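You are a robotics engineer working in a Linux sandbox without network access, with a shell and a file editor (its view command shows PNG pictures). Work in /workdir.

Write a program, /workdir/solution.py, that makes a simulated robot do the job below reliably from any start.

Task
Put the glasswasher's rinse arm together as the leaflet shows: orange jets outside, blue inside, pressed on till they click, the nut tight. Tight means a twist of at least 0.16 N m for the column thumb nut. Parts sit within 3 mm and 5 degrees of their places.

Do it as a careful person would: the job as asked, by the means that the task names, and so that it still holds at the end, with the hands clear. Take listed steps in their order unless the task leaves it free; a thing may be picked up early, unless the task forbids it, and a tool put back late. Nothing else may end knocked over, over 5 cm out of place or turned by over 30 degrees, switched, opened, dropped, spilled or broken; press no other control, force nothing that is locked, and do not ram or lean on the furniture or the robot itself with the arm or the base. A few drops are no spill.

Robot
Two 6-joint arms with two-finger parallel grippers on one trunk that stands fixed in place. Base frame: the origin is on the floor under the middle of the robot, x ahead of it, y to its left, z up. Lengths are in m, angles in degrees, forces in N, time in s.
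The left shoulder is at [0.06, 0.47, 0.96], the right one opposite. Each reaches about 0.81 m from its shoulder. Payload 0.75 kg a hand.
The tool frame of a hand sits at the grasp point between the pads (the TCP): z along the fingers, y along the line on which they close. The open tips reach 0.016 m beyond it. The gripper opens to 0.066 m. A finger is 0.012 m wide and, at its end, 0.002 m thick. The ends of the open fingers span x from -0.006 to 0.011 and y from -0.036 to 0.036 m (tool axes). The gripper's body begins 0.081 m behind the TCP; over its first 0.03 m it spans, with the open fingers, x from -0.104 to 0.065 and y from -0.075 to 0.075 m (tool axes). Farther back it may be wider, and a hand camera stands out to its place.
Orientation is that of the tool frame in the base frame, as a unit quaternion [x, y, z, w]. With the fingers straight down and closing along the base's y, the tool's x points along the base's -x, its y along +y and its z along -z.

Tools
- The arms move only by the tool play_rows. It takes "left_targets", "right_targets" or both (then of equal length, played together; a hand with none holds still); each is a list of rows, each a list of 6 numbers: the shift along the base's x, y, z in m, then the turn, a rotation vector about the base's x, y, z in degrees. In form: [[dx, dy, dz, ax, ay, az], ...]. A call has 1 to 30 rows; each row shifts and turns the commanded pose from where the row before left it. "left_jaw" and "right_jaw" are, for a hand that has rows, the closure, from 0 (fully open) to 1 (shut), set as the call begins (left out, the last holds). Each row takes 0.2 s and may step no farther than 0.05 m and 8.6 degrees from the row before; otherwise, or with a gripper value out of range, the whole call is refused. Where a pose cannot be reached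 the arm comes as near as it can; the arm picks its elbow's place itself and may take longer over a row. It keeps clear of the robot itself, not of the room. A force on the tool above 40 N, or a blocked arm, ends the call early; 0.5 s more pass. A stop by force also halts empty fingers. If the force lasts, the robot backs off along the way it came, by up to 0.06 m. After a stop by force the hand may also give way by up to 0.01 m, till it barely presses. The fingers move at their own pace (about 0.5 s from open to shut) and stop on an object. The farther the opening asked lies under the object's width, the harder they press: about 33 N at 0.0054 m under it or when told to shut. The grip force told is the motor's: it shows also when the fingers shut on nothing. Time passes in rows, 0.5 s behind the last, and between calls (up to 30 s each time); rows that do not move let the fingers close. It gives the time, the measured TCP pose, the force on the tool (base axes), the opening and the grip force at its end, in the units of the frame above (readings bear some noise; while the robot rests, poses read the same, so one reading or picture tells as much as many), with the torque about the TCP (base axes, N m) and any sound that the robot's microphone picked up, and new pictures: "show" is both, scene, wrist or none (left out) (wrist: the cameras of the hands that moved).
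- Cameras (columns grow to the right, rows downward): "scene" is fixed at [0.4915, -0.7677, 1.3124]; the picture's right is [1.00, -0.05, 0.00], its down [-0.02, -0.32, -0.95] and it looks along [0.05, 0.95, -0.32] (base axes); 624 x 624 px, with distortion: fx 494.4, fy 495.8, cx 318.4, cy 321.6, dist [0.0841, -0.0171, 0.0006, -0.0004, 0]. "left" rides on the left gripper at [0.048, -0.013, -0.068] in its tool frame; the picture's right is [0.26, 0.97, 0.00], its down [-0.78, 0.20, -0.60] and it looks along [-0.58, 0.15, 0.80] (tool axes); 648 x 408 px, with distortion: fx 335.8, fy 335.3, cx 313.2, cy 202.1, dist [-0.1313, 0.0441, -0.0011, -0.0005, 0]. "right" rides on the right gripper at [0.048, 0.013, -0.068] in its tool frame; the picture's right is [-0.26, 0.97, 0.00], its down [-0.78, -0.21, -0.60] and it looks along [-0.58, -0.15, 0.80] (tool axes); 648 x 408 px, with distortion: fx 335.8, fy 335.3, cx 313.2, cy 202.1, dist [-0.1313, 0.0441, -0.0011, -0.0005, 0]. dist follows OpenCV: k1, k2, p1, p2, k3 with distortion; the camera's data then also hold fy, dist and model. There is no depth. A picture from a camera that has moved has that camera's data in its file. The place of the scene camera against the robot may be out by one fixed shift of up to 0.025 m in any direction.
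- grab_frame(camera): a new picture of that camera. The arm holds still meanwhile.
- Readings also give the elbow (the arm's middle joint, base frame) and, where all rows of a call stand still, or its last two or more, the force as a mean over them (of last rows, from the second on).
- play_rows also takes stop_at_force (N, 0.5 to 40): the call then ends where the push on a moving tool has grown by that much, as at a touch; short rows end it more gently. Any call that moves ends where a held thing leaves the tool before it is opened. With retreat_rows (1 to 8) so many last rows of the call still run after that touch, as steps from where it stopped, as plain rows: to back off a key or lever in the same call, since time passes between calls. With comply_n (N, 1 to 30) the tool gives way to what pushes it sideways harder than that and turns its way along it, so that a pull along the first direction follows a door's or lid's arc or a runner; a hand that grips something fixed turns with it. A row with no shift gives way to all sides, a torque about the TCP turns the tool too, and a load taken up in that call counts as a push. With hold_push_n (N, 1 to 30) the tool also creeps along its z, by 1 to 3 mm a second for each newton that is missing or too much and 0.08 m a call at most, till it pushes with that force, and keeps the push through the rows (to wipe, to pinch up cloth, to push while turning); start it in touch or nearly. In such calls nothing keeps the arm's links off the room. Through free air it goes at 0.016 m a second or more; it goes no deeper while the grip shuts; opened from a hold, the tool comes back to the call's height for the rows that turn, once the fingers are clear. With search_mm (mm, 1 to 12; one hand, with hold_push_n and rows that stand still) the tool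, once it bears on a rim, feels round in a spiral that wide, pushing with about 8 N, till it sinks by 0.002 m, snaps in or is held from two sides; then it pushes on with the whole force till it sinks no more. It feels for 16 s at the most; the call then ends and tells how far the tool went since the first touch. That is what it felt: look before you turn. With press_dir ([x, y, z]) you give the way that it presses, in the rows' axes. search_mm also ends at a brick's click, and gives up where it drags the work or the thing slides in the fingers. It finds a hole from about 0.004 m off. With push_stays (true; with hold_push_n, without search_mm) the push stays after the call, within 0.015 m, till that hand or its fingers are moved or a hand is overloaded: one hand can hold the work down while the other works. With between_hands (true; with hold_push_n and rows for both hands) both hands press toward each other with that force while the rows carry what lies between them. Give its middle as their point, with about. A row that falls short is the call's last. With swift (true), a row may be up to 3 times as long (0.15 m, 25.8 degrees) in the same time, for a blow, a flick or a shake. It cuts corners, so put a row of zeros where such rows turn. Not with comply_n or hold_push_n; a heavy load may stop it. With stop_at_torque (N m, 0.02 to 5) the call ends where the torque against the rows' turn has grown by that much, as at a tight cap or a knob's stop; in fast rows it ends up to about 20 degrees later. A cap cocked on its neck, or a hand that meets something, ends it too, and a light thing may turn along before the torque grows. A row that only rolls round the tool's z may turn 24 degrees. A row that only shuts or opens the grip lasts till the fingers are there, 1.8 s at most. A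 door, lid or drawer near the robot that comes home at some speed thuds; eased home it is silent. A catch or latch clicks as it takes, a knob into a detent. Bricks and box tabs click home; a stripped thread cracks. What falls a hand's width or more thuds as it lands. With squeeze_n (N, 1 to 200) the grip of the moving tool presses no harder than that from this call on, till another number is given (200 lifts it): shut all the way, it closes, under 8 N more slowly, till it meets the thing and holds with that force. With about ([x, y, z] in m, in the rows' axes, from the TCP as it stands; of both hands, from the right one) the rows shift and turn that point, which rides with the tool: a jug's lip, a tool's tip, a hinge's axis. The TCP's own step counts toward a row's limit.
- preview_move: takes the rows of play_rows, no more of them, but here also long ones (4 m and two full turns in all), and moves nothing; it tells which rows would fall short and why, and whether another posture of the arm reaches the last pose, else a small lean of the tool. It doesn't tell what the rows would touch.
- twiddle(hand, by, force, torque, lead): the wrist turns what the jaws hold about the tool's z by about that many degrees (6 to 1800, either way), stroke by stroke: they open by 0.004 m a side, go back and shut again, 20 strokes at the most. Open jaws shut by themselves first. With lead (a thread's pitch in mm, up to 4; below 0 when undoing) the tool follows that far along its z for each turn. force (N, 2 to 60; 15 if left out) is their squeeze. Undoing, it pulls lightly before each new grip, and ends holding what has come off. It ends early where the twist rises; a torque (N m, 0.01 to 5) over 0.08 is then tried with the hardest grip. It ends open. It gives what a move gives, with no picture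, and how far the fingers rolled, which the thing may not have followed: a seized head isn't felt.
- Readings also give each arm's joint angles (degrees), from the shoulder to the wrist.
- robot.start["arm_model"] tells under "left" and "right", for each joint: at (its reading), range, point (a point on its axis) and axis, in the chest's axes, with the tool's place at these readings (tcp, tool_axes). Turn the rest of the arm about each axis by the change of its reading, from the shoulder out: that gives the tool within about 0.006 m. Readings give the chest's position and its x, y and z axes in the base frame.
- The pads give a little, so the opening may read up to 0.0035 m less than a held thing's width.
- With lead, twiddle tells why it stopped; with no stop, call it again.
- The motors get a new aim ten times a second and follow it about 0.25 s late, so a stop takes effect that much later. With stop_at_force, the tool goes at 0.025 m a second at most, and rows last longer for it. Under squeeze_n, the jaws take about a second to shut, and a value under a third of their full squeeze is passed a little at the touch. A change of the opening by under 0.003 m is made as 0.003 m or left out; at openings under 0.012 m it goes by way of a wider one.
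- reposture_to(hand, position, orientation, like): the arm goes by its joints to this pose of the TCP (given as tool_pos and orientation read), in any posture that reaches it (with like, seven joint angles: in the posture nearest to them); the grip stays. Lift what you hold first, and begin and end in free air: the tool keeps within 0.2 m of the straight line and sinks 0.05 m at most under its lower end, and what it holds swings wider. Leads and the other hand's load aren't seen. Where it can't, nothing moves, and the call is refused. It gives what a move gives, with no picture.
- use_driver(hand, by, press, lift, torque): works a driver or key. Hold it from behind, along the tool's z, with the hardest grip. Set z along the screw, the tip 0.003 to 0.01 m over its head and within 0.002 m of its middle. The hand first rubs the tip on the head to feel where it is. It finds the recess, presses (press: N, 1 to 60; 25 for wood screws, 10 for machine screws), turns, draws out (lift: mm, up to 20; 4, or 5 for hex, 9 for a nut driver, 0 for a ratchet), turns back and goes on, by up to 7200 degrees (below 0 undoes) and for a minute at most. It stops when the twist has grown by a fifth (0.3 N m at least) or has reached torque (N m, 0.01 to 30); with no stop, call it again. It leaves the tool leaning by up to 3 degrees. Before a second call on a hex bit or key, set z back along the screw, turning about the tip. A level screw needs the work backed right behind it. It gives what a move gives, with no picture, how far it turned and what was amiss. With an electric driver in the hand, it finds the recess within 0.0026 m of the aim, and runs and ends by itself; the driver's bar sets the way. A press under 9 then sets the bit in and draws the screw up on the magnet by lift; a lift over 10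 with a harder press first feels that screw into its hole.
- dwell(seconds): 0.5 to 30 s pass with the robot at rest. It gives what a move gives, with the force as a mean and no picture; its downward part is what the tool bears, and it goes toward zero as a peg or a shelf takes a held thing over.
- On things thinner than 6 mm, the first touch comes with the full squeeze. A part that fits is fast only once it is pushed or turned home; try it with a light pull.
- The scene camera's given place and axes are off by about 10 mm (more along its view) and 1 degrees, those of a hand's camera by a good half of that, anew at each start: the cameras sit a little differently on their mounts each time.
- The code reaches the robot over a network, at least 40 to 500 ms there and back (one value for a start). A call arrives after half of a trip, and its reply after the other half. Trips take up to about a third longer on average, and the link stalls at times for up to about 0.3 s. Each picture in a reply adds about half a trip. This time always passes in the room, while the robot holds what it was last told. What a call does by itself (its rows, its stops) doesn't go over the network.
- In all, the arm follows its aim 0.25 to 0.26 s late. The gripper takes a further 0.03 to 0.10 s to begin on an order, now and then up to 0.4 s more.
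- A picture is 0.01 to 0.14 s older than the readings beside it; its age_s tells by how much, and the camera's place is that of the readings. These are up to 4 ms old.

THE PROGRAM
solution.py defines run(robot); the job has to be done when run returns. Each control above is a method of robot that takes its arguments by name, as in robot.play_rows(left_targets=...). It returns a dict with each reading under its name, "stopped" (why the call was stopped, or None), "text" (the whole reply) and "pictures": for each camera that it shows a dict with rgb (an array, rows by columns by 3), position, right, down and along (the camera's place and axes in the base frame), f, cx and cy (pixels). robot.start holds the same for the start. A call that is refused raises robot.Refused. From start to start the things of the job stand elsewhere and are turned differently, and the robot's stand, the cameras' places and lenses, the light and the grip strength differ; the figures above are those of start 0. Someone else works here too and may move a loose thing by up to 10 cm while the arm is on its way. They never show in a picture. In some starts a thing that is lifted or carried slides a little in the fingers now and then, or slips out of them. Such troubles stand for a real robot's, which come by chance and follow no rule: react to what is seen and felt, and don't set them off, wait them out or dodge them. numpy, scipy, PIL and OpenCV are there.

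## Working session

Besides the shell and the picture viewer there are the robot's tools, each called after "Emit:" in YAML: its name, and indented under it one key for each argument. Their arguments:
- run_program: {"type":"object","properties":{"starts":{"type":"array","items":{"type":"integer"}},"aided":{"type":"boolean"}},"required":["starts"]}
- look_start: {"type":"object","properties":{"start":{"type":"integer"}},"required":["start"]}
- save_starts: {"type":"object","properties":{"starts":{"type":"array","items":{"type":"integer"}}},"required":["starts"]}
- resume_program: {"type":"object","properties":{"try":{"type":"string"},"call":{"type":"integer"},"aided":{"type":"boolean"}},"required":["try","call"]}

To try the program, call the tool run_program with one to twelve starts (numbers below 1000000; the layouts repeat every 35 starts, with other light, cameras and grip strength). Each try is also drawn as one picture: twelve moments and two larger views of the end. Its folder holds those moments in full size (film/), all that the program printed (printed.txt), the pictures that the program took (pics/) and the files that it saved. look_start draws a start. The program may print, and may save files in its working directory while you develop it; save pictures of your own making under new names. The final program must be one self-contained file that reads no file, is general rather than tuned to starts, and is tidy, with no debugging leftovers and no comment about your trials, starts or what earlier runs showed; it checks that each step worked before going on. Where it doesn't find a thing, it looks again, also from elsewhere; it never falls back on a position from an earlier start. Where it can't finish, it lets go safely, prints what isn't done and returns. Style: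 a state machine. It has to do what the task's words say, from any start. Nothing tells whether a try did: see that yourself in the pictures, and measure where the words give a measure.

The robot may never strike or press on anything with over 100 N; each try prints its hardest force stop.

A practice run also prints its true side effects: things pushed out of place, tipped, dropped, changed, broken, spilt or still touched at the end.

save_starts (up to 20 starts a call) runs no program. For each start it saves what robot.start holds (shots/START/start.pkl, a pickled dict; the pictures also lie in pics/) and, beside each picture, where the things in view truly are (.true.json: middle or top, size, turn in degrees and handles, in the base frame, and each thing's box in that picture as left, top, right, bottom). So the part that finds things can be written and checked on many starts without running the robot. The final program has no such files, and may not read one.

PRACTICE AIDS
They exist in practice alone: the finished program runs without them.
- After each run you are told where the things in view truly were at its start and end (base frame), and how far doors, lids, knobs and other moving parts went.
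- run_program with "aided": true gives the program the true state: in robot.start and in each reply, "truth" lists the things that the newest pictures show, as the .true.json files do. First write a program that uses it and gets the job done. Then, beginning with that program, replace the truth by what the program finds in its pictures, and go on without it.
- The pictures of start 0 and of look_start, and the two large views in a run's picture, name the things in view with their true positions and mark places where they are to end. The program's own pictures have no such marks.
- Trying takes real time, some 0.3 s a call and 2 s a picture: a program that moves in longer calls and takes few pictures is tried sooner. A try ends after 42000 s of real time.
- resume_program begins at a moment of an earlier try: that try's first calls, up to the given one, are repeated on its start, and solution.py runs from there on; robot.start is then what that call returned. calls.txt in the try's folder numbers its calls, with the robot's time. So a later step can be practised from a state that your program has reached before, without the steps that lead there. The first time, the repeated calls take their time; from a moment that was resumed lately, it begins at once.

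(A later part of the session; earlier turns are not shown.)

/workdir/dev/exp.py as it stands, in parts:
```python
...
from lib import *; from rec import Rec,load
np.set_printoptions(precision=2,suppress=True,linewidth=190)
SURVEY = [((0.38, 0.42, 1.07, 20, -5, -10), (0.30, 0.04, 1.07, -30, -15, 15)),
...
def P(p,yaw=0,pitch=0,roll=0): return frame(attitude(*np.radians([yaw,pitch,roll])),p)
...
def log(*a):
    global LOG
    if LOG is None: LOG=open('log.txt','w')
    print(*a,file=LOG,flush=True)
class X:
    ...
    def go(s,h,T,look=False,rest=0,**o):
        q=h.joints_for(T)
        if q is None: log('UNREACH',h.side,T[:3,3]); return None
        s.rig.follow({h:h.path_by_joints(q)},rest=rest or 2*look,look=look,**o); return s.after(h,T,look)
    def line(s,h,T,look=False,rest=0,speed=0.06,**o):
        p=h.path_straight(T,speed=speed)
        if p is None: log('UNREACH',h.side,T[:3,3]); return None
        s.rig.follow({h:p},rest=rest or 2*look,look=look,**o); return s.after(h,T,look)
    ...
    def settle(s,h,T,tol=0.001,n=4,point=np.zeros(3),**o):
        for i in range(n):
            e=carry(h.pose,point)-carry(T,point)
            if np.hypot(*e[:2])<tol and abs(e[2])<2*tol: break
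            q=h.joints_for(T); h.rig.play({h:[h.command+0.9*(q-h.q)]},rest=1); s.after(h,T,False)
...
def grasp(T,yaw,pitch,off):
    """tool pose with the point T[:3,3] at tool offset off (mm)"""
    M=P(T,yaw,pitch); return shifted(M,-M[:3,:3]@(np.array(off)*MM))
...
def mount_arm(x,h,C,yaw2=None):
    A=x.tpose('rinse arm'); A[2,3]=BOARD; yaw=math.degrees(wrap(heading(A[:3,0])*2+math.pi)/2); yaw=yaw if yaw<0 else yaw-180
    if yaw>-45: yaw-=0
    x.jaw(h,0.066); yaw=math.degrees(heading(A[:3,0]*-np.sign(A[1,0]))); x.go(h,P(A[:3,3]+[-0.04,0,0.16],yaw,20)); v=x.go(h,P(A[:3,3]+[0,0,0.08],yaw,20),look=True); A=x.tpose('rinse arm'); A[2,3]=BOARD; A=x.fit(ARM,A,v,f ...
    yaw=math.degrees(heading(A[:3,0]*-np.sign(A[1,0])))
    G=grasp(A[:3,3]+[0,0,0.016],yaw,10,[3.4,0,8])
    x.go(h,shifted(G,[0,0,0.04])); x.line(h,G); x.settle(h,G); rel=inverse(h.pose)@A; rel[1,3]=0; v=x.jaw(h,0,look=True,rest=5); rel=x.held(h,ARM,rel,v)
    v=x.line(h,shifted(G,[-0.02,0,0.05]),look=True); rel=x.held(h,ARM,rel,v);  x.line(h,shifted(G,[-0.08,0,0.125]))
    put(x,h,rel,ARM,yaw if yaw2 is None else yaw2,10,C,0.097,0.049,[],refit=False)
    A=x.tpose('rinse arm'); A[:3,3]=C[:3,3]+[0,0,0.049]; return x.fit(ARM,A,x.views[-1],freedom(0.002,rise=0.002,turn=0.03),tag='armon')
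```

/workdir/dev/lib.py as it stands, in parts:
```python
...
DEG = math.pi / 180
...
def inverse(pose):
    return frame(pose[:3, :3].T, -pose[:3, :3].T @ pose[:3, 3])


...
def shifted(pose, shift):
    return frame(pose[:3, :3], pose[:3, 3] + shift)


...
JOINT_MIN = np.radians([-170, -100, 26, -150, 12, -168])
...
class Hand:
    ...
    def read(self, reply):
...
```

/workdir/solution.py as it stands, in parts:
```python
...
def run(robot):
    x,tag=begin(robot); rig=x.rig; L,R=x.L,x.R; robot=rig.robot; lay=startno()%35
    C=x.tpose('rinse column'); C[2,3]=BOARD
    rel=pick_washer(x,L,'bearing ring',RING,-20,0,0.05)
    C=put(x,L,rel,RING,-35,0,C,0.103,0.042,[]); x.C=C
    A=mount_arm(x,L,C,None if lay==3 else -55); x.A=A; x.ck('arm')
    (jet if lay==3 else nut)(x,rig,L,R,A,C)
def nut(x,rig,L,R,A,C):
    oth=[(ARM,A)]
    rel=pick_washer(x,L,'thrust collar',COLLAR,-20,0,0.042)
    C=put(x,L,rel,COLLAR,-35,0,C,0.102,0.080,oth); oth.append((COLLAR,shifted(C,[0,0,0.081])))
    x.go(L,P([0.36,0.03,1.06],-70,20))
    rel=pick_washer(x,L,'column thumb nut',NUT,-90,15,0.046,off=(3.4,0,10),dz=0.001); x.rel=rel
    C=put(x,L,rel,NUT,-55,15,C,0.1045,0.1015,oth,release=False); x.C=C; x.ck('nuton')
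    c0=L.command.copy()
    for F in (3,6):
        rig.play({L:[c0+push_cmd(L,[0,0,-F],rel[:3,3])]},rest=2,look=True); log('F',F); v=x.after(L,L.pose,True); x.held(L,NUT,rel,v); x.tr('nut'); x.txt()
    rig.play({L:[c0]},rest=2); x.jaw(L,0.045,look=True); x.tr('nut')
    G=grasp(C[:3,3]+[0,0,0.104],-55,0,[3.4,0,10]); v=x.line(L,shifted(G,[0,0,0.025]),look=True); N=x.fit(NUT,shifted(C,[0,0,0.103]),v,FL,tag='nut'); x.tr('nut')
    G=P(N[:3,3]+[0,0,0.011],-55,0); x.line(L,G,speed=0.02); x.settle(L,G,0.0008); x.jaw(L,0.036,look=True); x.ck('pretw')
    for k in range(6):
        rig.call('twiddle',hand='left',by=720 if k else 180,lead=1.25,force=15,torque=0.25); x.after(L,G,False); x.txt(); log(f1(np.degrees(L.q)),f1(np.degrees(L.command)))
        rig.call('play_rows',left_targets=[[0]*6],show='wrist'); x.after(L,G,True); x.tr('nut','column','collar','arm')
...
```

Emit:
run_program:
  starts: [3,38,73,11,46]
  aided: true

```text
start 3: the program crashed; ended at 51 s after 16 calls; force stops 0; side effects: rinse ring is still touched; picture: runs/011_start3/film.png
truly, at the start (base frame, m): rinse column middle [0.43, 0.14, 0.96], turned -90.0 degrees; bearing ring middle [0.427, 0.394, 0.918], turned 165.0 degrees; rinse arm middle [0.556, 0.161, 0.925], turned -84.0 degrees; thrust collar middle [0.344, -0.026, 0.917], turned 143.0 degrees; rinse jet middle [0.379, -0.131, 0.92], turned -96.0 degrees; rinse jet middle [0.501, -0.174, 0.908], turned -166.0 degrees; column thumb nut middle [0.449, -0.207, 0.907], turned 30.0 degrees; rinse parts board middle [0.47, 0.14, 0.909], turned -90.0 degrees
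truly, at the end (base frame, m): rinse column middle [0.43, 0.14, 0.96], turned -90.0 degrees; bearing ring middle [0.427, 0.395, 1.036], turned 165.0 degrees; rinse arm middle [0.556, 0.161, 0.925], turned -84.0 degrees; thrust collar middle [0.344, -0.026, 0.917], turned 143.0 degrees; rinse jet middle [0.417, 0.255, 0.92], turned -15.0 degrees; rinse jet middle [0.501, -0.174, 0.908], turned -166.0 degrees; rinse jet middle [0.433, 0.347, 0.92], turned 175.0 degrees; column thumb nut middle [0.449, -0.207, 0.907], turned 30.0 degrees; bench brush middle [0.55, 0.52, 0.907], turned -82.0 degrees; teal t-shirt middle [0.398, 0.584, 0.932], its own corners (two of the hem, then the upper outer ends) [[0.319, 0.579, 0.901], [0.391, 0.589, 0.901], [0.448, 0.486, 0.901], [0.343, 0.661, 0.901]], the middle of its top edge [0.482, 0.562, 0.905], 20% lying open; cup of grounds middle [0.67, 0.33, 0.933], turned -90.0 degrees; rinse parts board middle [0.47, 0.14, 0.909], turned -90.0 degrees; roasted bean jar middle [0.71, 0.2, 0.95], turned -90.0 degrees; new lot bean jar middle [0.72, 0.58, 0.95], turned -90.0 degrees; cupping bowl middle [0.58, 0.71, 0.931], turned -90.0 degrees
truly, parts that move: grinder crank turns from 0 (shut) to 360 (open) degrees: -0 at the start, -0 to -0 on the way, -0 at the end; print key slides from 0 (shut) to 3 (open) mm: -0 at the start, -0 to -0 on the way, -0 at the end
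Traceback (most recent call last):
  File "solution.py", line 7, in run
    C=put(x,L,rel,RING,-35,0,C,0.103,0.042,[]); x.C=C
  File "/workdir/dev/exp.py", line 110, in put
    v=x.go(h,tool(top+0.025,0.025*refit),look=True); rel=x.held(h,sh,rel,v)
                                                         ~~~~~~^^^^^^^^^^^^
  File "/workdir/dev/exp.py", line 75, in held
    fr=np.kron(np.eye(2),v.tool[:3,:3])*[.002,.0005,.002,.02,.06,.02]
                         ^^^^^^
AttributeError: 'NoneType' object has no attribute 'tool'

start 38: the program crashed; ended at 57 s after 21 calls; force stops 0; side effects: rinse ring is still touched; picture: runs/011_start38/film.png
truly, at the start (base frame, m): rinse column middle [0.43, 0.14, 0.96], turned -90.0 degrees; bearing ring middle [0.427, 0.394, 0.918], turned 165.0 degrees; rinse arm middle [0.556, 0.161, 0.925], turned -84.0 degrees; thrust collar middle [0.344, -0.026, 0.917], turned 143.0 degrees; rinse jet middle [0.379, -0.131, 0.92], turned -96.0 degrees; rinse jet middle [0.417, 0.255, 0.92], turned -15.0 degrees; rinse jet middle [0.501, -0.174, 0.908], turned -166.0 degrees; rinse jet middle [0.433, 0.347, 0.92], turned 175.0 degrees; column thumb nut middle [0.449, -0.207, 0.907], turned 30.0 degrees; rinse parts board middle [0.47, 0.14, 0.909], turned -90.0 degrees
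truly, at the end (base frame, m): rinse column middle [0.43, 0.14, 0.96], turned -90.0 degrees; bearing ring middle [0.426, 0.393, 1.039], turned 165.0 degrees; rinse arm middle [0.556, 0.161, 0.925], turned -84.0 degrees; thrust collar middle [0.344, -0.026, 0.917], turned 143.0 degrees; rinse jet middle [0.379, -0.131, 0.92], turned -96.0 degrees; rinse jet middle [0.417, 0.255, 0.92], turned -15.0 degrees; rinse jet middle [0.501, -0.174, 0.908], turned -166.0 degrees; rinse jet middle [0.433, 0.347, 0.92], turned 175.0 degrees; column thumb nut middle [0.449, -0.207, 0.907], turned 30.0 degrees; bench brush middle [0.55, 0.52, 0.907], turned -82.0 degrees; teal t-shirt middle [0.398, 0.584, 0.932], its own corners (two of the hem, then the upper outer ends) [[0.319, 0.579, 0.901], [0.391, 0.589, 0.901], [0.448, 0.486, 0.901], [0.343, 0.661, 0.901]], the middle of its top edge [0.482, 0.562, 0.905], 20% lying open; cup of grounds middle [0.67, 0.33, 0.933], turned -90.0 degrees; rinse parts board middle [0.47, 0.14, 0.909], turned -90.0 degrees; roasted bean jar middle [0.71, 0.2, 0.95], turned -90.0 degrees; new lot bean jar middle [0.72, 0.58, 0.95], turned -90.0 degrees; cupping bowl middle [0.58, 0.71, 0.931], turned -90.0 degrees
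truly, parts that move: grinder crank turns from 0 (shut) to 360 (open) degrees: -0 at the start, -0 to -0 on the way, -0 at the end; print key slides from 0 (shut) to 3 (open) mm: -0 at the start, -0 to -0 on the way, -0 at the end; label printer cover turns from 0 (shut) to 95 (open) degrees: -0 at the start, -0 to -0 on the way, -0 at the end
Traceback (most recent call last):
  File "solution.py", line 7, in run
    C=put(x,L,rel,RING,-35,0,C,0.103,0.042,[]); x.C=C
  File "/workdir/dev/exp.py", line 110, in put
    v=x.go(h,tool(top+0.025,0.025*refit),look=True); rel=x.held(h,sh,rel,v)
                                                         ~~~~~~^^^^^^^^^^^^
  File "/workdir/dev/exp.py", line 75, in held
    fr=np.kron(np.eye(2),v.tool[:3,:3])*[.002,.0005,.002,.02,.06,.02]
                         ^^^^^^
AttributeError: 'NoneType' object has no attribute 'tool'

start 73: the program ran to its end; ended at 144 s after 71 calls; force stops 2, the hardest at 55 N; side effects: none; picture: runs/011_start73/film.png
truly, at the start (base frame, m): rinse column middle [0.43, 0.14, 0.96], turned -90.0 degrees; bearing ring middle [0.427, 0.394, 0.918], turned 165.0 degrees; rinse arm middle [0.556, 0.161, 0.925], turned -84.0 degrees; thrust collar middle [0.344, -0.026, 0.917], turned 143.0 degrees; rinse jet middle [0.379, -0.131, 0.92], turned -96.0 degrees; rinse jet middle [0.417, 0.255, 0.92], turned -15.0 degrees; rinse jet middle [0.501, -0.174, 0.908], turned -166.0 degrees; column thumb nut middle [0.449, -0.207, 0.907], turned 30.0 degrees; rinse parts board middle [0.47, 0.14, 0.909], turned -90.0 degrees
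truly, at the end (base frame, m): rinse column middle [0.43, 0.14, 0.96], turned -90.0 degrees; bearing ring middle [0.431, 0.313, 0.918], turned 132.0 degrees; rinse arm middle [0.423, 0.389, 0.932], turned -104.0 degrees; thrust collar middle [0.344, -0.026, 0.917], turned 143.0 degrees; rinse jet middle [0.379, -0.131, 0.92], turned -96.0 degrees; rinse jet middle [0.417, 0.255, 0.92], turned -15.0 degrees; rinse jet middle [0.501, -0.174, 0.908], turned -166.0 degrees; rinse jet middle [0.437, 0.344, 0.92], turned 170.0 degrees; column thumb nut middle [0.449, -0.207, 0.907], turned 30.0 degrees; rinse parts board middle [0.47, 0.14, 0.909], turned -90.0 degrees; bench brush middle [0.55, 0.52, 0.907], turned -82.0 degrees; cup of grounds middle [0.67, 0.33, 0.933], turned -90.0 degrees; teal t-shirt middle [0.399, 0.588, 0.931], its own corners (two of the hem, then the upper outer ends) [[0.319, 0.579, 0.901], [0.391, 0.589, 0.901], [0.461, 0.512, 0.901], [0.343, 0.661, 0.901]], the middle of its top edge [0.484, 0.565, 0.905], 19% lying open; roasted bean jar middle [0.71, 0.2, 0.95], turned -90.0 degrees; new lot bean jar middle [0.72, 0.58, 0.95], turned -90.0 degrees; cupping bowl middle [0.58, 0.71, 0.931], turned -90.0 degrees
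truly, parts that move: grinder crank turns from 0 (shut) to 360 (open) degrees: -0 at the start, -0 to -0 on the way, -0 at the end; print key slides from 0 (shut) to 3 (open) mm: -0 at the start, -0 to -0 on the way, -0 at the end

start 11: the program crashed; ended at 161 s after 83 calls; force stops 0; side effects: rinse nut is still touched; picture: runs/011_start11/film.png
truly, at the start (base frame, m): rinse column middle [0.388, 0.108, 0.96], turned -2.0 degrees; bearing ring middle [0.4, 0.265, 0.918], turned -90.0 degrees; rinse arm middle [0.555, 0.311, 0.927], turned -94.0 degrees; thrust collar middle [0.364, 0.35, 0.917], turned 124.0 degrees; rinse jet middle [0.497, -0.026, 0.92], turned 174.0 degrees; rinse jet middle [0.45, 0.303, 0.92], turned -56.0 degrees; rinse jet middle [0.48, -0.186, 0.908], turned -90.0 degrees; rinse jet middle [0.398, 0.394, 0.92], turned -160.0 degrees; column thumb nut middle [0.374, -0.045, 0.919], turned 31.0 degrees; rinse parts board middle [0.47, 0.14, 0.909], turned -90.0 degrees; roasted bean jar middle [0.71, 0.2, 0.95], turned -90.0 degrees; cup of grounds middle [0.67, 0.33, 0.933], turned -90.0 degrees
truly, at the end (base frame, m): rinse column middle [0.388, 0.108, 0.96], turned -2.0 degrees; rinse arm middle [0.388, 0.108, 0.973], turned -55.0 degrees; rinse jet middle [0.495, -0.027, 0.92], turned -160.0 degrees; rinse jet middle [0.48, -0.186, 0.908], turned -90.0 degrees; column thumb nut middle [0.374, -0.044, 0.92], turned 31.0 degrees; rinse parts board middle [0.47, 0.14, 0.909], turned -90.0 degrees; roasted bean jar middle [0.71, 0.2, 0.95], turned -90.0 degrees; wood stirrer box middle [0.401, -0.152, 0.53], turned -85.0 degrees
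truly, parts that move: grinder crank turns from 0 (shut) to 360 (open) degrees: -0 at the start, -0 to -0 on the way, -0 at the end; print key slides from 0 (shut) to 3 (open) mm: -0 at the start, -0 to -0 on the way, -0 at the end
Traceback (most recent call last):
  File "solution.py", line 9, in run
    (jet if lay==3 else nut)(x,rig,L,R,A,C)
    ~~~~~~~~~~~~~~~~~~~~~~~~^^^^^^^^^^^^^^^
  File "solution.py", line 15, in nut
    rel=pick_washer(x,L,'column thumb nut',NUT,-90,15,0.046,off=(3.4,0,10),dz=0.001); x.rel=rel
  File "/workdir/dev/exp.py", line 107, in pick_washer
    v=x.line(h,shifted(G,[0,0,lift]),look=True); return x.held(h,sh,rel,v)
                                                        ~~~~~~^^^^^^^^^^^^
  File "/workdir/dev/exp.py", line 75, in held
    fr=np.kron(np.eye(2),v.tool[:3,:3])*[.002,.0005,.002,.02,.06,.02]
                         ^^^^^^
AttributeError: 'NoneType' object has no attribute 'tool'

start 46: the program crashed; ended at 153 s after 83 calls; force stops 0; side effects: rinse nut is still touched; picture: runs/011_start46/film.png
truly, at the start (base frame, m): rinse column middle [0.388, 0.108, 0.96], turned -2.0 degrees; bearing ring middle [0.4, 0.265, 0.918], turned -90.0 degrees; rinse arm middle [0.555, 0.311, 0.927], turned -94.0 degrees; thrust collar middle [0.364, 0.35, 0.917], turned 124.0 degrees; rinse jet middle [0.497, -0.026, 0.92], turned 174.0 degrees; rinse jet middle [0.48, -0.186, 0.908], turned -90.0 degrees; rinse jet middle [0.398, 0.394, 0.92], turned -160.0 degrees; column thumb nut middle [0.374, -0.045, 0.919], turned 31.0 degrees; rinse parts board middle [0.47, 0.14, 0.909], turned -90.0 degrees
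truly, at the end (base frame, m): rinse column middle [0.388, 0.108, 0.96], turned -2.0 degrees; rinse arm middle [0.388, 0.108, 0.973], turned -56.0 degrees; thrust collar middle [0.388, 0.108, 0.991], turned 109.0 degrees; rinse jet middle [0.495, -0.027, 0.92], turned -160.0 degrees; rinse jet middle [0.48, -0.186, 0.908], turned -90.0 degrees; column thumb nut middle [0.373, -0.046, 0.92], turned 31.0 degrees; rinse parts board middle [0.47, 0.14, 0.909], turned -90.0 degrees; roasted bean jar middle [0.71, 0.2, 0.95], turned -90.0 degrees; wood stirrer box middle [0.401, -0.152, 0.53], turned -85.0 degrees
truly, parts that move: grinder crank turns from 0 (shut) to 360 (open) degrees: -0 at the start, -0 to -0 on the way, -0 at the end; print key slides from 0 (shut) to 3 (open) mm: -0 at the start, -0 to -0 on the way, -0 at the end; label printer cover turns from 0 (shut) to 95 (open) degrees: -0 at the start, -0 to -0 on the way, -0 at the end
Traceback (most recent call last):
  File "solution.py", line 9, in run
    (jet if lay==3 else nut)(x,rig,L,R,A,C)
    ~~~~~~~~~~~~~~~~~~~~~~~~^^^^^^^^^^^^^^^
  File "solution.py", line 15, in nut
    rel=pick_washer(x,L,'column thumb nut',NUT,-90,15,0.046,off=(3.4,0,10),dz=0.001); x.rel=rel
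  File "/workdir/dev/exp.py", line 107, in pick_washer
    v=x.line(h,shifted(G,[0,0,lift]),look=True); return x.held(h,sh,rel,v)
                                                        ~~~~~~^^^^^^^^^^^^
  File "/workdir/dev/exp.py", line 75, in held
    fr=np.kron(np.eye(2),v.tool[:3,:3])*[.002,.0005,.002,.02,.06,.02]
                         ^^^^^^
AttributeError: 'NoneType' object has no attribute 'tool'
```

```bash
cd /workdir; sed -n 1,75p runs/011_start73/log.txt | grep -v 'TRUTH column thumb\|TRUTH thrust' | cut -c1-170; grep UNREACH runs/011_*/log.txt
```

```text
calib (1.3721406696516871, 718) 27.954525232315063 22.8
    [-0.42  0.07 -0.18  0.52 -0.47 -0.13 -0.05  0.62 -0.9  -4.28  4.78 -8.17  0.2   0.41  0.2 ]
    [ -0.38  -0.1    0.31   0.87  -0.33  -3.19   0.05  -0.62  -0.17   0.54  -2.81 -10.52   0.01   0.65  -0.04]
CK survey call 8 clock 22.8
9 40.1 l [429.5 392.6 1049.4] e [-0.7 -0.2 -1.1 0.2 0.4 0.2] F [14 -3 4] w 66.1 0  
10 42.6 l [430.4 393.1 970.9] e [0.2 0.2 0.4 -0.0 -0.3 0.0] F [1 -0 5] w 66.1 0  
     fit ring [428.7 393.7 917.9] [0.0 0.0 57.3] 0.9 86 [0.2 0.1 0.6 0.0 0.0 0.0]
11 44.1 l [430.3 393.0 970.5] e [0.0 0.0 0.0 0.0 0.0 0.0] F [0 0 3] w 50.0 0  
12 45.3 l [431.7 391.6 937.4] e [-0.1 -0.9 1.0 -0.2 0.1 -0.1] F [1 0 5] w 50.0 0  
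13 46.3 l [432.9 392.3 931.1] e [1.0 -0.2 0.7 -0.0 -0.2 -0.2] F [2 -0 6] w 50.0 0  
14 48.0 l [432.8 392.5 930.7] e [0.0 0.0 0.0 0.0 0.0 0.0] F [-5 1 4] w 32.9 24  
     fit held [429.0 394.0 917.9] [-0.0 -0.1 57.3] 0.87 67 [0.2 0.1 0.4 0.8 0.7 1.1]
     in hand [4.1 0.1 12.7] [-0.1 0.2 -57.3] change [-0.3 0.1 -0.4 0.2 -0.1 -0.0]
15 51.1 l [431.5 393.4 1048.6] e [-0.4 0.9 -1.9 0.2 0.4 0.2] F [2 -1 -6] w 32.9 24  
     fit held [427.5 394.9 1036.2] [0.9 0.0 57.3] 0.83 67 [0.2 0.1 0.4 0.8 0.7 1.1]
     in hand [4.2 0.1 12.4] [-0.4 0.3 -57.3] change [0.1 -0.0 -0.3 0.1 0.2 -0.0]
16 53.8 l [452.0 122.2 1051.1] e [-1.8 -1.0 -1.4 0.3 0.1 -0.3] F [-17 14 -10] w 32.9 24  
     fit held [448.7 124.8 1038.5] [-0.0 -0.1 57.3] 0.7 67 [0.3 0.1 0.5 0.9 0.8 1.1]
     in hand [4.2 0.1 12.6] [-0.1 0.5 -57.3] change [-0.0 0.0 0.2 0.2 -0.2 -0.0]
     fit col [430.7 139.9 910.7] [0.0 0.0 57.3] 0.74 129 [0.2 0.1 0.6 0.0 0.0 0.0]
17 55.2 l [435.8 137.0 1028.8] e [1.8 -0.3 -5.5 0.5 0.5 0.1] F [18 -16 6] w 32.9 24  
18 56.2 l [434.0 137.4 1033.3] e [-0.1 -0.0 -1.0 0.0 -0.0 0.0] F [19 -16 6] w 32.9 24  
19 57.9 l [434.5 136.4 1016.4] e [0.4 -1.0 -1.9 -0.1 0.0 -0.0] F [16 -14 4] w 32.9 24  
20 59.0 l [433.3 137.5 1016.0] e [-0.8 0.1 -2.3 0.0 0.1 -0.0] F [12 -10 1] w 32.9 24  
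21 60.0 l [432.8 138.0 1016.2] e [-1.2 0.6 -2.1 0.1 0.2 -0.0] F [-2 0 -6] w 32.9 24  
22 61.0 l [432.9 137.5 1021.0] e [-1.1 0.2 2.7 -0.1 0.1 -0.0] F [-3 3 -6] w 32.9 24  
23 61.9 l [434.0 137.9 1021.6] e [-0.1 0.5 3.3 -0.1 -0.1 0.1] F [-6 5 -6] w 32.9 24  
24 65.3 l [434.1 137.6 969.8] e [0.1 0.2 2.5 0.0 0.1 -0.0] F [1 -1 5] w 32.9 24  
25 66.3 l [434.8 137.4 967.2] e [0.8 0.0 -0.1 -0.0 -0.1 0.1] F [8 -8 12] w 32.9 24  
26 67.1 l [434.8 137.3 967.1] e [0.0 0.0 0.0 0.0 0.0 0.0] F [9 -8 12] w 32.9 24  
     fit held [431.5 139.8 954.7] [-0.7 0.4 57.3] 0.56 68 [0.3 0.1 0.8 0.9 0.9 1.1]
     in hand [4.2 0.1 12.4] [0.6 0.5 -57.3] change [0.0 -0.0 -0.2 -0.0 -0.7 -0.0]
     TRUTH rinse column [0.43, 0.14, 0.96] -90.0 0 [0.912, 1.009]
     TRUTH bearing ring [0.431, 0.14, 0.954] 150.0 1 [0.948, 0.96]
     TRUTH rinse arm [0.556, 0.161, 0.925] -84.0 0 [0.912, 0.939]
27 68.8 l [434.6 137.4 967.1] e [0.0 0.0 0.0 0.0 0.0 0.0] F [4 -5 2] w 44.8 0  
28 70.8 l [434.3 138.1 1027.5] e [-0.3 0.7 0.4 -0.1 -0.2 -0.3] F [-13 11 -7] w 44.8 0  
     TRUTH rinse column [0.43, 0.14, 0.96] -90.0 0 [0.912, 1.009]
     TRUTH bearing ring [0.43, 0.14, 0.954] 150.0 0 [0.948, 0.96]
     TRUTH rinse arm [0.556, 0.161, 0.925] -84.0 0 [0.912, 0.939]
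29 73.1 l [434.0 138.4 1027.6] e [0.0 0.0 0.0 0.0 0.0 0.0] F [-4 3 -3] w 65.8 0  
30 75.3 l [517.5 164.3 1074.1] e [1.5 3.3 2.1 -0.0 -0.5 0.5] F [-10 4 -4] w 65.8 0  
31 76.9 l [555.2 161.7 992.8] e [-0.8 0.7 0.8 -0.0 -0.0 -0.2] F [7 -3 4] w 65.8 0  
     fit arm [557.1 160.1 911.0] [0.0 0.0 57.3] 0.79 215 [0.1 0.2 0.3 0.0 0.0 0.1]
UNREACH left [0.56 0.16 0.98]
32 78.6 l [556.9 156.6 940.8] e [-0.4 -1.6 5.3 -0.4 -0.2 0.2] F [-22 12 -4] w 65.8 0  
33 79.6 l [557.4 156.7 937.1] e [0.1 -1.4 1.7 -0.3 -0.3 0.1] F [6 -4 4] w 65.8 0  
34 80.6 l [557.6 158.6 935.1] e [0.3 0.5 -0.4 0.4 -0.0 0.1] F [-11 5 -0] w 65.8 0  
35 82.4 l [557.1 157.9 935.1] e [0.0 0.0 0.0 0.0 0.0 0.0] F [-10 4 -0] w 27.3 24  
     fit held [557.1 159.0 911.1] [-0.2 1.9 57.3] 0.13 185 [0.4 0.7 0.8 0.5 0.9 0.3]
     in hand [5.1 0.1 23.5] [-7.7 0.1 -56.8] change [-0.4 0.1 -0.0 -0.2 -1.9 -1.7]
36 84.5 l [537.7 157.8 979.4] e [0.4 -0.3 -6.1 0.5 0.7 0.1] F [2 -0 -7] w 26.9 24  
     fit held [537.5 158.7 955.8] [0.9 0.0 57.3] 0.14 183 [0.4 0.7 0.7 0.4 0.9 0.2]
     in hand [4.7 0.1 23.1] [-9.5 0.2 -56.5] change [-0.4 0.0 -0.3 0.0 1.8 -0.5]
37 87.1 l [478.5 159.2 1053.8] e [1.2 1.1 -6.7 0.3 0.7 0.0] F [19 -12 4] w 26.9 24  
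38 88.5 l [432.0 138.0 1054.3] e [1.3 -1.1 -2.0 0.1 0.1 -0.3] F [17 -14 5] w 26.9 24  
     fit held [432.1 138.2 1030.8] [0.2 -2.9 57.2] 0.23 176 [0.3 0.6 0.6 0.4 0.8 0.2]
     in hand [4.0 0.1 23.2] [-12.2 0.0 -56.0] change [-0.7 0.0 0.0 -0.4 2.7 -0.9]
39 89.6 l [431.9 141.9 1039.2] e [1.4 1.0 -0.0 0.0 0.1 0.1] F [16 -13 4] w 26.9 24  
40 90.6 l [431.8 141.8 1038.8] e [1.3 0.9 -0.4 -0.1 0.1 0.1] F [17 -13 4] w 26.9 23  
41 91.5 l [429.3 140.3 1040.0] e [-1.2 -0.6 0.8 -0.1 -0.2 0.0] F [18 -13 4] w 26.9 24  
42 92.5 l [429.1 139.9 1039.7] e [-1.4 -1.0 0.5 -0.1 -0.3 -0.0] F [16 -12 4] w 26.9 24  
43 93.5 l [428.3 141.7 1040.9] e [-2.2 0.8 1.7 0.1 0.0 0.0] F [-5 4 -7] w 26.9 24  
44 95.5 l [429.4 141.1 1031.8] e [-1.2 0.2 8.6 -0.7 -0.7 0.2] F [4 -4 14] w 26.9 24  
45 96.5 l [429.4 141.0 1031.8] e [-1.1 0.1 8.6 -0.8 -0.7 0.1] F [-10 8 10] w 26.9 23  
46 97.5 l [429.8 140.9 1031.8] e [-0.7 -0.0 8.6 -0.9 -0.7 0.1] F [-3 4 23] w 26.9 24  
47 98.5 l [429.8 140.9 1031.4] e [-0.7 0.0 8.3 -0.6 -0.6 -0.2] F [-17 13 18] w 26.9 24  
48 99.5 l [430.2 140.7 1031.0] e [-0.3 -0.2 7.8 -0.6 -0.6 -0.0] F [-9 8 30] w 26.9 24  
49 102.5 l [430.6 139.8 1017.9] e [0.1 -1.1 32.7 -2.8 -2.8 0.6] F [-1 2 33] w 26.9 24  
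50 103.5 l [432.1 140.1 988.7] e [1.6 -0.8 3.5 -0.4 -0.6 -0.1] F [-0 2 29] w 20.3 24  
51 104.5 l [432.0 140.3 988.6] e [1.5 -0.6 3.4 -0.5 -0.5 -0.2] F [-9 6 25] w 20.3 24  
runs/011_start11/log.txt:UNREACH left [ 0.37 -0.05  1.05]
runs/011_start11/log.txt:UNREACH left [ 0.38 -0.04  1.05]
runs/011_start3/log.txt:UNREACH left [0.45 0.12 1.05]
runs/011_start38/log.txt:UNREACH left [0.45 0.12 1.05]
runs/011_start46/log.txt:UNREACH left [ 0.37 -0.05  1.05]
runs/011_start46/log.txt:UNREACH left [ 0.38 -0.04  1.05]
runs/011_start73/log.txt:UNREACH left [0.56 0.16 0.98]
```

```bash
cd /workdir; python3 - <<'EOF'
s=open('dev/exp.py').read()
s=s.replace("log('UNREACH',h.side,T[:3,3]); return None","log('UNREACH',h.side,T[:3,3]); raise SystemExit")
s=s.replace("np.set_printoptions(","JOINT_MAX[4]=125.5*DEG; JOINT_MIN[2]=18*DEG\nnp.set_printoptions(",1)
s=s.replace("G=grasp(A[:3,3]+[0,0,0.016],yaw,10,[3.4,0,8])","G=grasp(A[:3,3]+[0,0,0.016],yaw,18,[3.4,0,8])").replace("yaw if yaw2 is None else yaw2,10,C","yaw if yaw2 is None else yaw2,18,C")
s=s.replace("x.go(h,shifted(G,[0,0,0.04])); x.line(h,G); x.settle(h,G); rel=inverse(h.pose)@A","x.go(h,shifted(G,[0,0,0.033])); x.line(h,G); x.settle(h,G); rel=inverse(h.pose)@A")
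open('dev/exp.py','w').write(s)
s=open('solution.py').read()
s=s.replace("RING,-20,0,0.05)","RING,-20,10,0.05)").replace("RING,-35,0,C","RING,-35,10,C")
s=s.replace("NUT,-90,15,0.046,off=(3.4,0,10),dz=0.001)","NUT,-70,25,0.046,off=(3.4,0,10),dz=0.001)").replace("NUT,-55,15,C","NUT,-55,25,C").replace("P([0.36,0.03,1.06],-70,20)","P([0.36,0.03,1.07],-70,25)")
open('solution.py','w').write(s)
EOF
```

```text
(no output)
```

Emit:
run_program:
  starts: [3,38,73,11,46]
  aided: true

```text
start 3: the program ran to its end; ended at 140 s after 73 calls; force stops 0; side effects: none; picture: runs/012_start3/film.png
truly, at the start (base frame, m): rinse column middle [0.43, 0.14, 0.96], turned -90.0 degrees; bearing ring middle [0.427, 0.394, 0.918], turned 165.0 degrees; rinse arm middle [0.556, 0.161, 0.925], turned -84.0 degrees; thrust collar middle [0.344, -0.026, 0.917], turned 143.0 degrees; rinse jet middle [0.379, -0.131, 0.92], turned -96.0 degrees; rinse jet middle [0.501, -0.174, 0.908], turned -166.0 degrees; column thumb nut middle [0.449, -0.207, 0.907], turned 30.0 degrees; rinse parts board middle [0.47, 0.14, 0.909], turned -90.0 degrees
truly, at the end (base frame, m): rinse column middle [0.43, 0.14, 0.96], turned -89.0 degrees; rinse arm middle [0.431, 0.14, 0.973], turned -83.0 degrees; thrust collar middle [0.344, -0.026, 0.917], turned 143.0 degrees; rinse jet middle [0.501, -0.174, 0.908], turned -166.0 degrees; rinse jet middle [0.415, 0.264, 0.988], turned 75.0 degrees; column thumb nut middle [0.449, -0.207, 0.907], turned 30.0 degrees; rinse parts board middle [0.47, 0.14, 0.909], turned -90.0 degrees; cup of grounds middle [0.67, 0.33, 0.933], turned -90.0 degrees; bench brush middle [0.55, 0.52, 0.907], turned -82.0 degrees;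 roasted bean jar middle [0.71, 0.2, 0.95], turned -90.0 degrees; teal t-shirt middle [0.398, 0.584, 0.932], its own corners (two of the hem, then the upper outer ends) [[0.319, 0.579, 0.901], [0.391, 0.589, 0.901], [0.448, 0.486, 0.901], [0.343, 0.661, 0.901]], the middle of its top edge [0.482, 0.562, 0.905], 20% lying open; new lot bean jar middle [0.72, 0.58, 0.95], turned -90.0 degrees
truly, parts that move: grinder crank turns from 0 (shut) to 360 (open) degrees: -0 at the start, -0 to -0 on the way, -0 at the end; print key slides from 0 (shut) to 3 (open) mm: -0 at the start, -0 to -0 on the way, -0 at the end

start 38: the program ran to its end; ended at 148 s after 84 calls; force stops 0; side effects: none; picture: runs/012_start38/film.png
truly, at the start (base frame, m): rinse column middle [0.43, 0.14, 0.96], turned -90.0 degrees; bearing ring middle [0.427, 0.394, 0.918], turned 165.0 degrees; rinse arm middle [0.556, 0.161, 0.925], turned -84.0 degrees; thrust collar middle [0.344, -0.026, 0.917], turned 143.0 degrees; rinse jet middle [0.379, -0.131, 0.92], turned -96.0 degrees; rinse jet middle [0.417, 0.255, 0.92], turned -15.0 degrees; rinse jet middle [0.501, -0.174, 0.908], turned -166.0 degrees; rinse jet middle [0.433, 0.347, 0.92], turned 175.0 degrees; column thumb nut middle [0.449, -0.207, 0.907], turned 30.0 degrees; rinse parts board middle [0.47, 0.14, 0.909], turned -90.0 degrees
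truly, at the end (base frame, m): rinse column middle [0.43, 0.14, 0.96], turned -90.0 degrees; bearing ring middle [0.43, 0.14, 0.954], turned 156.0 degrees; rinse arm middle [0.43, 0.14, 0.973], turned -83.0 degrees; thrust collar middle [0.344, -0.026, 0.917], turned 143.0 degrees; rinse jet middle [0.379, -0.131, 0.92], turned -96.0 degrees; rinse jet middle [0.417, 0.255, 0.92], turned -15.0 degrees; rinse jet middle [0.501, -0.174, 0.908], turned -166.0 degrees; rinse jet middle [0.416, 0.241, 0.986], turned -134.0 degrees; column thumb nut middle [0.449, -0.207, 0.907], turned 30.0 degrees; rinse parts board middle [0.47, 0.14, 0.909], turned -90.0 degrees; cup of grounds middle [0.67, 0.33, 0.933], turned -90.0 degrees; bench brush middle [0.55, 0.52, 0.907], turned -82.0 degrees; roasted bean jar middle [0.71, 0.2, 0.95], turned -90.0 degrees; teal t-shirt middle [0.398, 0.584, 0.932], its own corners (two of the hem, then the upper outer ends) [[0.319, 0.579, 0.901], [0.391, 0.589, 0.901], [0.448, 0.486, 0.901], [0.343, 0.661, 0.901]], the middle of its top edge [0.482, 0.562, 0.905], 20% lying open; new lot bean jar middle [0.72, 0.58, 0.95], turned -90.0 degrees
truly, parts that move: grinder crank turns from 0 (shut) to 360 (open) degrees: -0 at the start, -0 to -0 on the way, -0 at the end; print key slides from 0 (shut) to 3 (open) mm: -0 at the start, -0 to -0 on the way, -0 at the end; label printer cover turns from 0 (shut) to 95 (open) degrees: -0 at the start, -0 to -0 on the way, -0 at the end

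start 73: the program ran to its end; ended at 138 s after 72 calls; force stops 0; side effects: none; picture: runs/012_start73/film.png
truly, at the start (base frame, m): rinse column middle [0.43, 0.14, 0.96], turned -90.0 degrees; bearing ring middle [0.427, 0.394, 0.918], turned 165.0 degrees; rinse arm middle [0.556, 0.161, 0.925], turned -84.0 degrees; thrust collar middle [0.344, -0.026, 0.917], turned 143.0 degrees; rinse jet middle [0.379, -0.131, 0.92], turned -96.0 degrees; rinse jet middle [0.417, 0.255, 0.92], turned -15.0 degrees; rinse jet middle [0.501, -0.174, 0.908], turned -166.0 degrees; column thumb nut middle [0.449, -0.207, 0.907], turned 30.0 degrees; rinse parts board middle [0.47, 0.14, 0.909], turned -90.0 degrees
truly, at the end (base frame, m): rinse column middle [0.431, 0.14, 0.96], turned -89.0 degrees; rinse arm middle [0.431, 0.14, 0.973], turned -84.0 degrees; thrust collar middle [0.344, -0.026, 0.917], turned 143.0 degrees; rinse jet middle [0.379, -0.131, 0.92], turned -96.0 degrees; rinse jet middle [0.417, 0.255, 0.92], turned -15.0 degrees; rinse jet middle [0.501, -0.174, 0.908], turned -166.0 degrees; rinse jet middle [0.469, 0.292, 0.92], turned -71.0 degrees; column thumb nut middle [0.449, -0.207, 0.907], turned 30.0 degrees; rinse parts board middle [0.47, 0.14, 0.909], turned -90.0 degrees; cup of grounds middle [0.67, 0.33, 0.933], turned -90.0 degrees; bench brush middle [0.55, 0.52, 0.907], turned -82.0 degrees; roasted bean jar middle [0.71, 0.2, 0.95], turned -90.0 degrees; teal t-shirt middle [0.398, 0.584, 0.932], its own corners (two of the hem, then the upper outer ends) [[0.319, 0.579, 0.901], [0.391, 0.589, 0.901], [0.448, 0.486, 0.901], [0.343, 0.661, 0.901]], the middle of its top edge [0.482, 0.562, 0.905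], 20% lying open; new lot bean jar middle [0.72, 0.58, 0.95], turned -90.0 degrees
truly, parts that move: grinder crank turns from 0 (shut) to 360 (open) degrees: -0 at the start, -0 to -0 on the way, -0 at the end; print key slides from 0 (shut) to 3 (open) mm: -0 at the start, -0 to -0 on the way, -0 at the end; label printer cover turns from 0 (shut) to 95 (open) degrees: -0 at the start, -0 to -0 on the way, -0 at the end

start 11: the program ran to its end; ended at 216 s after 108 calls; force stops 0; side effects: none; picture: runs/012_start11/film.png
truly, at the start (base frame, m): rinse column middle [0.388, 0.108, 0.96], turned -2.0 degrees; bearing ring middle [0.4, 0.265, 0.918], turned -90.0 degrees; rinse arm middle [0.555, 0.311, 0.927], turned -94.0 degrees; thrust collar middle [0.364, 0.35, 0.917], turned 124.0 degrees; rinse jet middle [0.497, -0.026, 0.92], turned 174.0 degrees; rinse jet middle [0.45, 0.303, 0.92], turned -56.0 degrees; rinse jet middle [0.48, -0.186, 0.908], turned -90.0 degrees; rinse jet middle [0.398, 0.394, 0.92], turned -160.0 degrees; column thumb nut middle [0.374, -0.045, 0.919], turned 31.0 degrees; rinse parts board middle [0.47, 0.14, 0.909], turned -90.0 degrees; roasted bean jar middle [0.71, 0.2, 0.95], turned -90.0 degrees; cup of grounds middle [0.67, 0.33, 0.933], turned -90.0 degrees
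truly, at the end (base frame, m): rinse column middle [0.388, 0.108, 0.96], turned -2.0 degrees; rinse arm middle [0.388, 0.108, 0.973], turned -54.0 degrees; thrust collar middle [0.388, 0.108, 0.991], turned 112.0 degrees; rinse jet middle [0.495, -0.027, 0.92], turned -160.0 degrees; rinse jet middle [0.48, -0.186, 0.908], turned -90.0 degrees; column thumb nut middle [0.268, 0.173, 0.907], turned 71.0 degrees; rinse parts board middle [0.47, 0.14, 0.909], turned -90.0 degrees; roasted bean jar middle [0.71, 0.2, 0.95], turned -90.0 degrees; cup of grounds middle [0.67, 0.33, 0.933], turned -90.0 degrees; bench brush middle [0.55, 0.52, 0.907], turned -82.0 degrees
truly, parts that move: grinder crank turns from 0 (shut) to 360 (open) degrees: -0 at the start, -0 to -0 on the way, -0 at the end; print key slides from 0 (shut) to 3 (open) mm: -0 at the start, -0 to -0 on the way, -0 at the end

start 46: the program ran to its end; ended at 217 s after 105 calls; force stops 0; side effects: none; picture: runs/012_start46/film.png
truly, at the start (base frame, m): rinse column middle [0.388, 0.108, 0.96], turned -2.0 degrees; bearing ring middle [0.4, 0.265, 0.918], turned -90.0 degrees; rinse arm middle [0.555, 0.311, 0.927], turned -94.0 degrees; thrust collar middle [0.364, 0.35, 0.917], turned 124.0 degrees; rinse jet middle [0.497, -0.026, 0.92], turned 174.0 degrees; rinse jet middle [0.48, -0.186, 0.908], turned -90.0 degrees; rinse jet middle [0.398, 0.394, 0.92], turned -160.0 degrees; column thumb nut middle [0.374, -0.045, 0.919], turned 31.0 degrees; rinse parts board middle [0.47, 0.14, 0.909], turned -90.0 degrees
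truly, at the end (base frame, m): rinse column middle [0.388, 0.108, 0.96], turned -2.0 degrees; rinse arm middle [0.388, 0.109, 0.973], turned -55.0 degrees; thrust collar middle [0.388, 0.108, 0.991], turned 100.0 degrees; rinse jet middle [0.495, -0.027, 0.92], turned -160.0 degrees; rinse jet middle [0.45, 0.301, 0.92], turned -101.0 degrees; rinse jet middle [0.48, -0.186, 0.908], turned -90.0 degrees; column thumb nut middle [0.384, 0.107, 1.012], turned -98.0 degrees; rinse parts board middle [0.47, 0.14, 0.909], turned -90.0 degrees; roasted bean jar middle [0.71, 0.2, 0.95], turned -90.0 degrees; cup of grounds middle [0.67, 0.33, 0.933], turned -90.0 degrees
truly, parts that move: grinder crank turns from 0 (shut) to 360 (open) degrees: -0 at the start, -0 to -0 on the way, -0 at the end; print key slides from 0 (shut) to 3 (open) mm: -0 at the start, -0 to -0 on the way, -0 at the end; label printer cover turns from 0 (shut) to 95 (open) degrees: -0 at the start, -0 to -0 on the way, -0 at the end
```

```bash
cd /workdir; for s in 3 73; do echo == $s; sed -n '/CK hover/,$p' runs/012_start$s/log.txt | grep -v 'jet \[0.379\|jet \[0.501\|jet \[0.417, 0.255\|stops so\|fit held' | sed 's/     TRUTH rinse//; s/ \[0.9[0-9]*, [01].[0-9]*\]$//' | awk '/^ (col|arm|jet)/{printf "%s |",$0; next}{printf "\n%s",$0}' | cut -c1-250; done; grep -B12 'CK hover' runs/012_start73/log.txt | cut -c1-150
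```

```text
== 3

CK hover call 63 clock 125.7
64 127.3 l [417.7 274.5 999.9] e [-0.4 -0.2 1.3 0.0 -0.3 0.0] F [2 1 6] w 14.6 33  
     in hand [4.9 -0.1 10.7] [37.2 -0.2 -43.6] change [0.0 -0.0 -0.1 0.0 -0.2 0.0] column [0.43, 0.14, 0.96] -90.0 0 | arm [0.43, 0.14, 0.974] -84.0 1 | jet [0.416, 0.263, 0.993] 75.0 3 |
F 3
65 128.6 l [416.5 275.4 994.9] e [-1.6 0.7 3.3 0.2 0.3 -0.2] F [-0 0 4] w 14.6 33  
     in hand [4.9 -0.1 10.7] [37.1 -0.2 -43.7] change [0.0 -0.0 -0.1 0.0 -0.1 0.0] column [0.43, 0.14, 0.96] -90.0 0 | arm [0.43, 0.14, 0.974] -83.0 1 | jet [0.415, 0.264, 0.988] 75.0 2 |
     TEXT []
F 6
66 129.8 l [415.9 275.5 991.8] e [-2.2 0.8 0.2 0.7 0.6 -0.4] F [2 -2 6] w 14.6 33  
     in hand [5.0 -0.1 10.6] [37.3 -0.3 -43.5] change [0.1 0.0 -0.3 -0.1 -0.3 -0.1] column [0.43, 0.14, 0.96] -90.0 0 | arm [0.43, 0.14, 0.974] -83.0 3 | jet [0.414, 0.264, 0.985] 75.0 3 |
     TEXT []
F 9
67 131.1 l [415.0 275.3 990.2] e [-3.1 0.5 -1.4 1.0 0.7 -0.5] F [-2 -1 6] w 14.6 33  
     in hand [4.9 -0.1 10.7] [37.1 -0.2 -43.7] change [0.1 -0.0 -0.1 0.0 -0.1 0.0] column [0.43, 0.14, 0.96] -90.0 0 | arm [0.43, 0.14, 0.974] -82.0 3 | jet [0.413, 0.264, 0.984] 75.0 3 |
     TEXT []
F 12
68 132.4 l [414.9 275.1 989.4] e [-3.3 0.4 -2.2 1.0 0.9 -0.4] F [3 -2 12] w 14.6 32  
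     in hand [4.9 -0.1 10.7] [37.0 -0.2 -43.7] change [0.1 -0.0 -0.1 0.1 -0.0 0.0] column [0.43, 0.14, 0.96] -90.0 0 | arm [0.43, 0.14, 0.974] -82.0 3 | jet [0.413, 0.264, 0.983] 75.0 3 |
     TEXT []
F 15
69 133.7 l [414.9 275.8 988.5] e [-3.3 1.1 -3.1 1.0 0.9 -0.5] F [0 -2 15] w 14.6 33  
     in hand [4.9 -0.1 10.7] [37.0 -0.2 -43.8] change [0.1 -0.0 -0.1 0.0 0.0 0.0] column [0.43, 0.14, 0.961] -90.0 0 | arm [0.43, 0.141, 0.975] -82.0 4 | jet [0.413, 0.264, 0.982] 75.0 3 |
     TEXT []
F 18
70 135.0 l [414.5 278.9 985.3] e [-3.7 4.2 -6.3 2.0 1.0 -0.7] F [4 -1 17] w 14.6 33  
     in hand [4.8 -0.1 10.9] [35.3 -0.3 -45.1] change [-0.1 -0.1 0.1 -0.1 2.2 -0.1] column [0.43, 0.143, 0.964] -90.0 3 | arm [0.43, 0.144, 0.977] -82.0 7 | jet [0.412, 0.268, 0.978] 74.0 1 |
     TEXT []
72 137.7 l [416.7 275.2 992.4] e [0.0 0.0 0.0 0.0 0.0 0.0] F [-2 1 -4] w 29.6 0  
73 139.5 l [416.3 276.1 1033.4] e [-0.4 0.9 1.0 0.2 0.2 0.1] F [1 -0 -7] w 29.6 0   column [0.43, 0.14, 0.96] -89.0 0 | arm [0.431, 0.14, 0.973] -83.0 0 | jet [0.415, 0.264, 0.988] 75.0 0 |
CK jet1 call 73 clock 139.5
== 73

CK hover call 64 clock 126.5
65 128.1 l [419.7 274.2 1000.2] e [1.1 -0.6 2.5 -0.3 -0.1 0.1] F [1 0 6] w 14.7 24  
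     in hand [4.5 -0.3 9.1] [40.5 0.7 -40.6] change [0.0 0.0 -0.0 0.1 0.3 0.1] column [0.43, 0.14, 0.96] -90.0 0 | arm [0.43, 0.14, 0.974] -84.0 3 | jet [0.418, 0.264, 0.992] 75.0 4 |
F 3
66 129.3 l [420.2 274.3 999.4] e [1.6 -0.4 8.7 -0.4 -0.1 0.4] F [-0 -0 8] w 14.7 24  
     in hand [4.5 -0.3 9.1] [40.4 0.7 -40.6] change [0.0 0.0 -0.0 0.1 0.4 0.1] column [0.43, 0.14, 0.96] -90.0 0 | arm [0.43, 0.14, 0.974] -84.0 3 | jet [0.418, 0.264, 0.991] 75.0 4 |
     TEXT []
F 6
67 130.6 l [419.9 274.3 998.8] e [1.3 -0.4 8.1 -0.3 -0.1 0.3] F [4 -1 13] w 14.7 23  
     in hand [4.6 -0.3 9.1] [40.2 0.7 -40.8] change [0.1 0.0 -0.0 0.1 0.7 0.1] column [0.43, 0.14, 0.96] -90.0 0 | arm [0.43, 0.14, 0.974] -84.0 3 | jet [0.418, 0.264, 0.991] 75.0 4 |
     TEXT []
F 9
68 131.8 l [418.9 276.1 996.2] e [0.3 1.3 5.5 0.3 0.3 0.4] F [-1 0 14] w 14.7 24  
     in hand [4.5 -0.3 9.1] [40.3 0.7 -40.8] change [0.0 0.0 -0.0 0.1 0.6 0.1] column [0.43, 0.141, 0.962] -90.0 2 | arm [0.43, 0.142, 0.976] -84.0 5 | jet [0.417, 0.266, 0.988] 75.0 3 |
     TEXT []
F 12
69 133.1 l [419.8 279.7 992.6] e [1.2 4.9 1.9 0.9 0.4 0.4] F [4 1 15] w 14.7 24  
     in hand [4.5 -0.3 9.1] [40.3 0.7 -40.7] change [0.0 0.0 -0.0 0.1 0.5 0.1] column [0.43, 0.144, 0.965] -90.0 5 | arm [0.43, 0.146, 0.979] -84.0 8 | jet [0.418, 0.269, 0.984] 75.0 2 |
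     TEXT []
71 135.8 l [419.6 275.9 997.7] e [0.0 0.0 0.0 0.0 0.0 0.0] F [-2 0 0] w 29.7 0  
72 137.6 l [420.4 276.0 1038.5] e [0.8 0.1 0.7 0.2 -0.0 -0.2] F [3 -1 -6] w 29.7 0   column [0.431, 0.14, 0.96] -89.0 0 | arm [0.431, 0.14, 0.973] -84.0 0 |
CK jet1 call 72 clock 137.6
62 123.2 l [417.9 276.2 1063.2] e [-0.5 -0.4 0.0 0.4 0.3 -0.3] F [9 -1 -1] w 14.7 24  
     fit held [418.0 266.5 1059.5] [0.1 -1.0 57.3] 0.47 19 [0.4 0.5 1.4 1.8 1.0 1.1]
     in hand [4.5 -0.2 9.3] [40.0 0.4 -41.0] change [0.2 -0.0 -0.1 0.2 -0.7 0.1]
63 125.3 l [418.1 295.2 1014.2] e [-0.3 -1.5 1.3 -0.1 0.0 -0.5] F [2 0 3] w 14.7 24  
     fit held [418.3 285.5 1010.8] [-0.1 -0.8 57.3] 0.46 19 [0.4 0.5 1.4 1.9 1.0 1.1]
     in hand [4.5 -0.3 9.2] [40.7 0.6 -40.3] change [-0.0 -0.1 -0.1 0.1 -0.9 0.1]
     fit arm [431.3 138.7 959.4] [0.0 0.0 57.3] 0.63 42 [0.9 0.7 1.2 0.0 0.0 0.5]
     TRUTH rinse arm [0.43, 0.14, 0.973] -84.0 0 [0.96, 0.987]
     TRUTH rinse jet [0.379, -0.131, 0.92] -96.0 90 [0.91, 0.93]
     TRUTH rinse jet [0.501, -0.174, 0.908] -166.0 90 [0.9, 0.916]
     TRUTH rinse jet [0.416, 0.285, 1.006] 74.0 3 [0.995, 1.016]
64 126.5 l [419.1 274.3 1006.2] e [0.5 -0.5 1.5 0.1 -0.2 -0.1] F [2 0 5] w 14.7 24  
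CK hover call 64 clock 126.5
```

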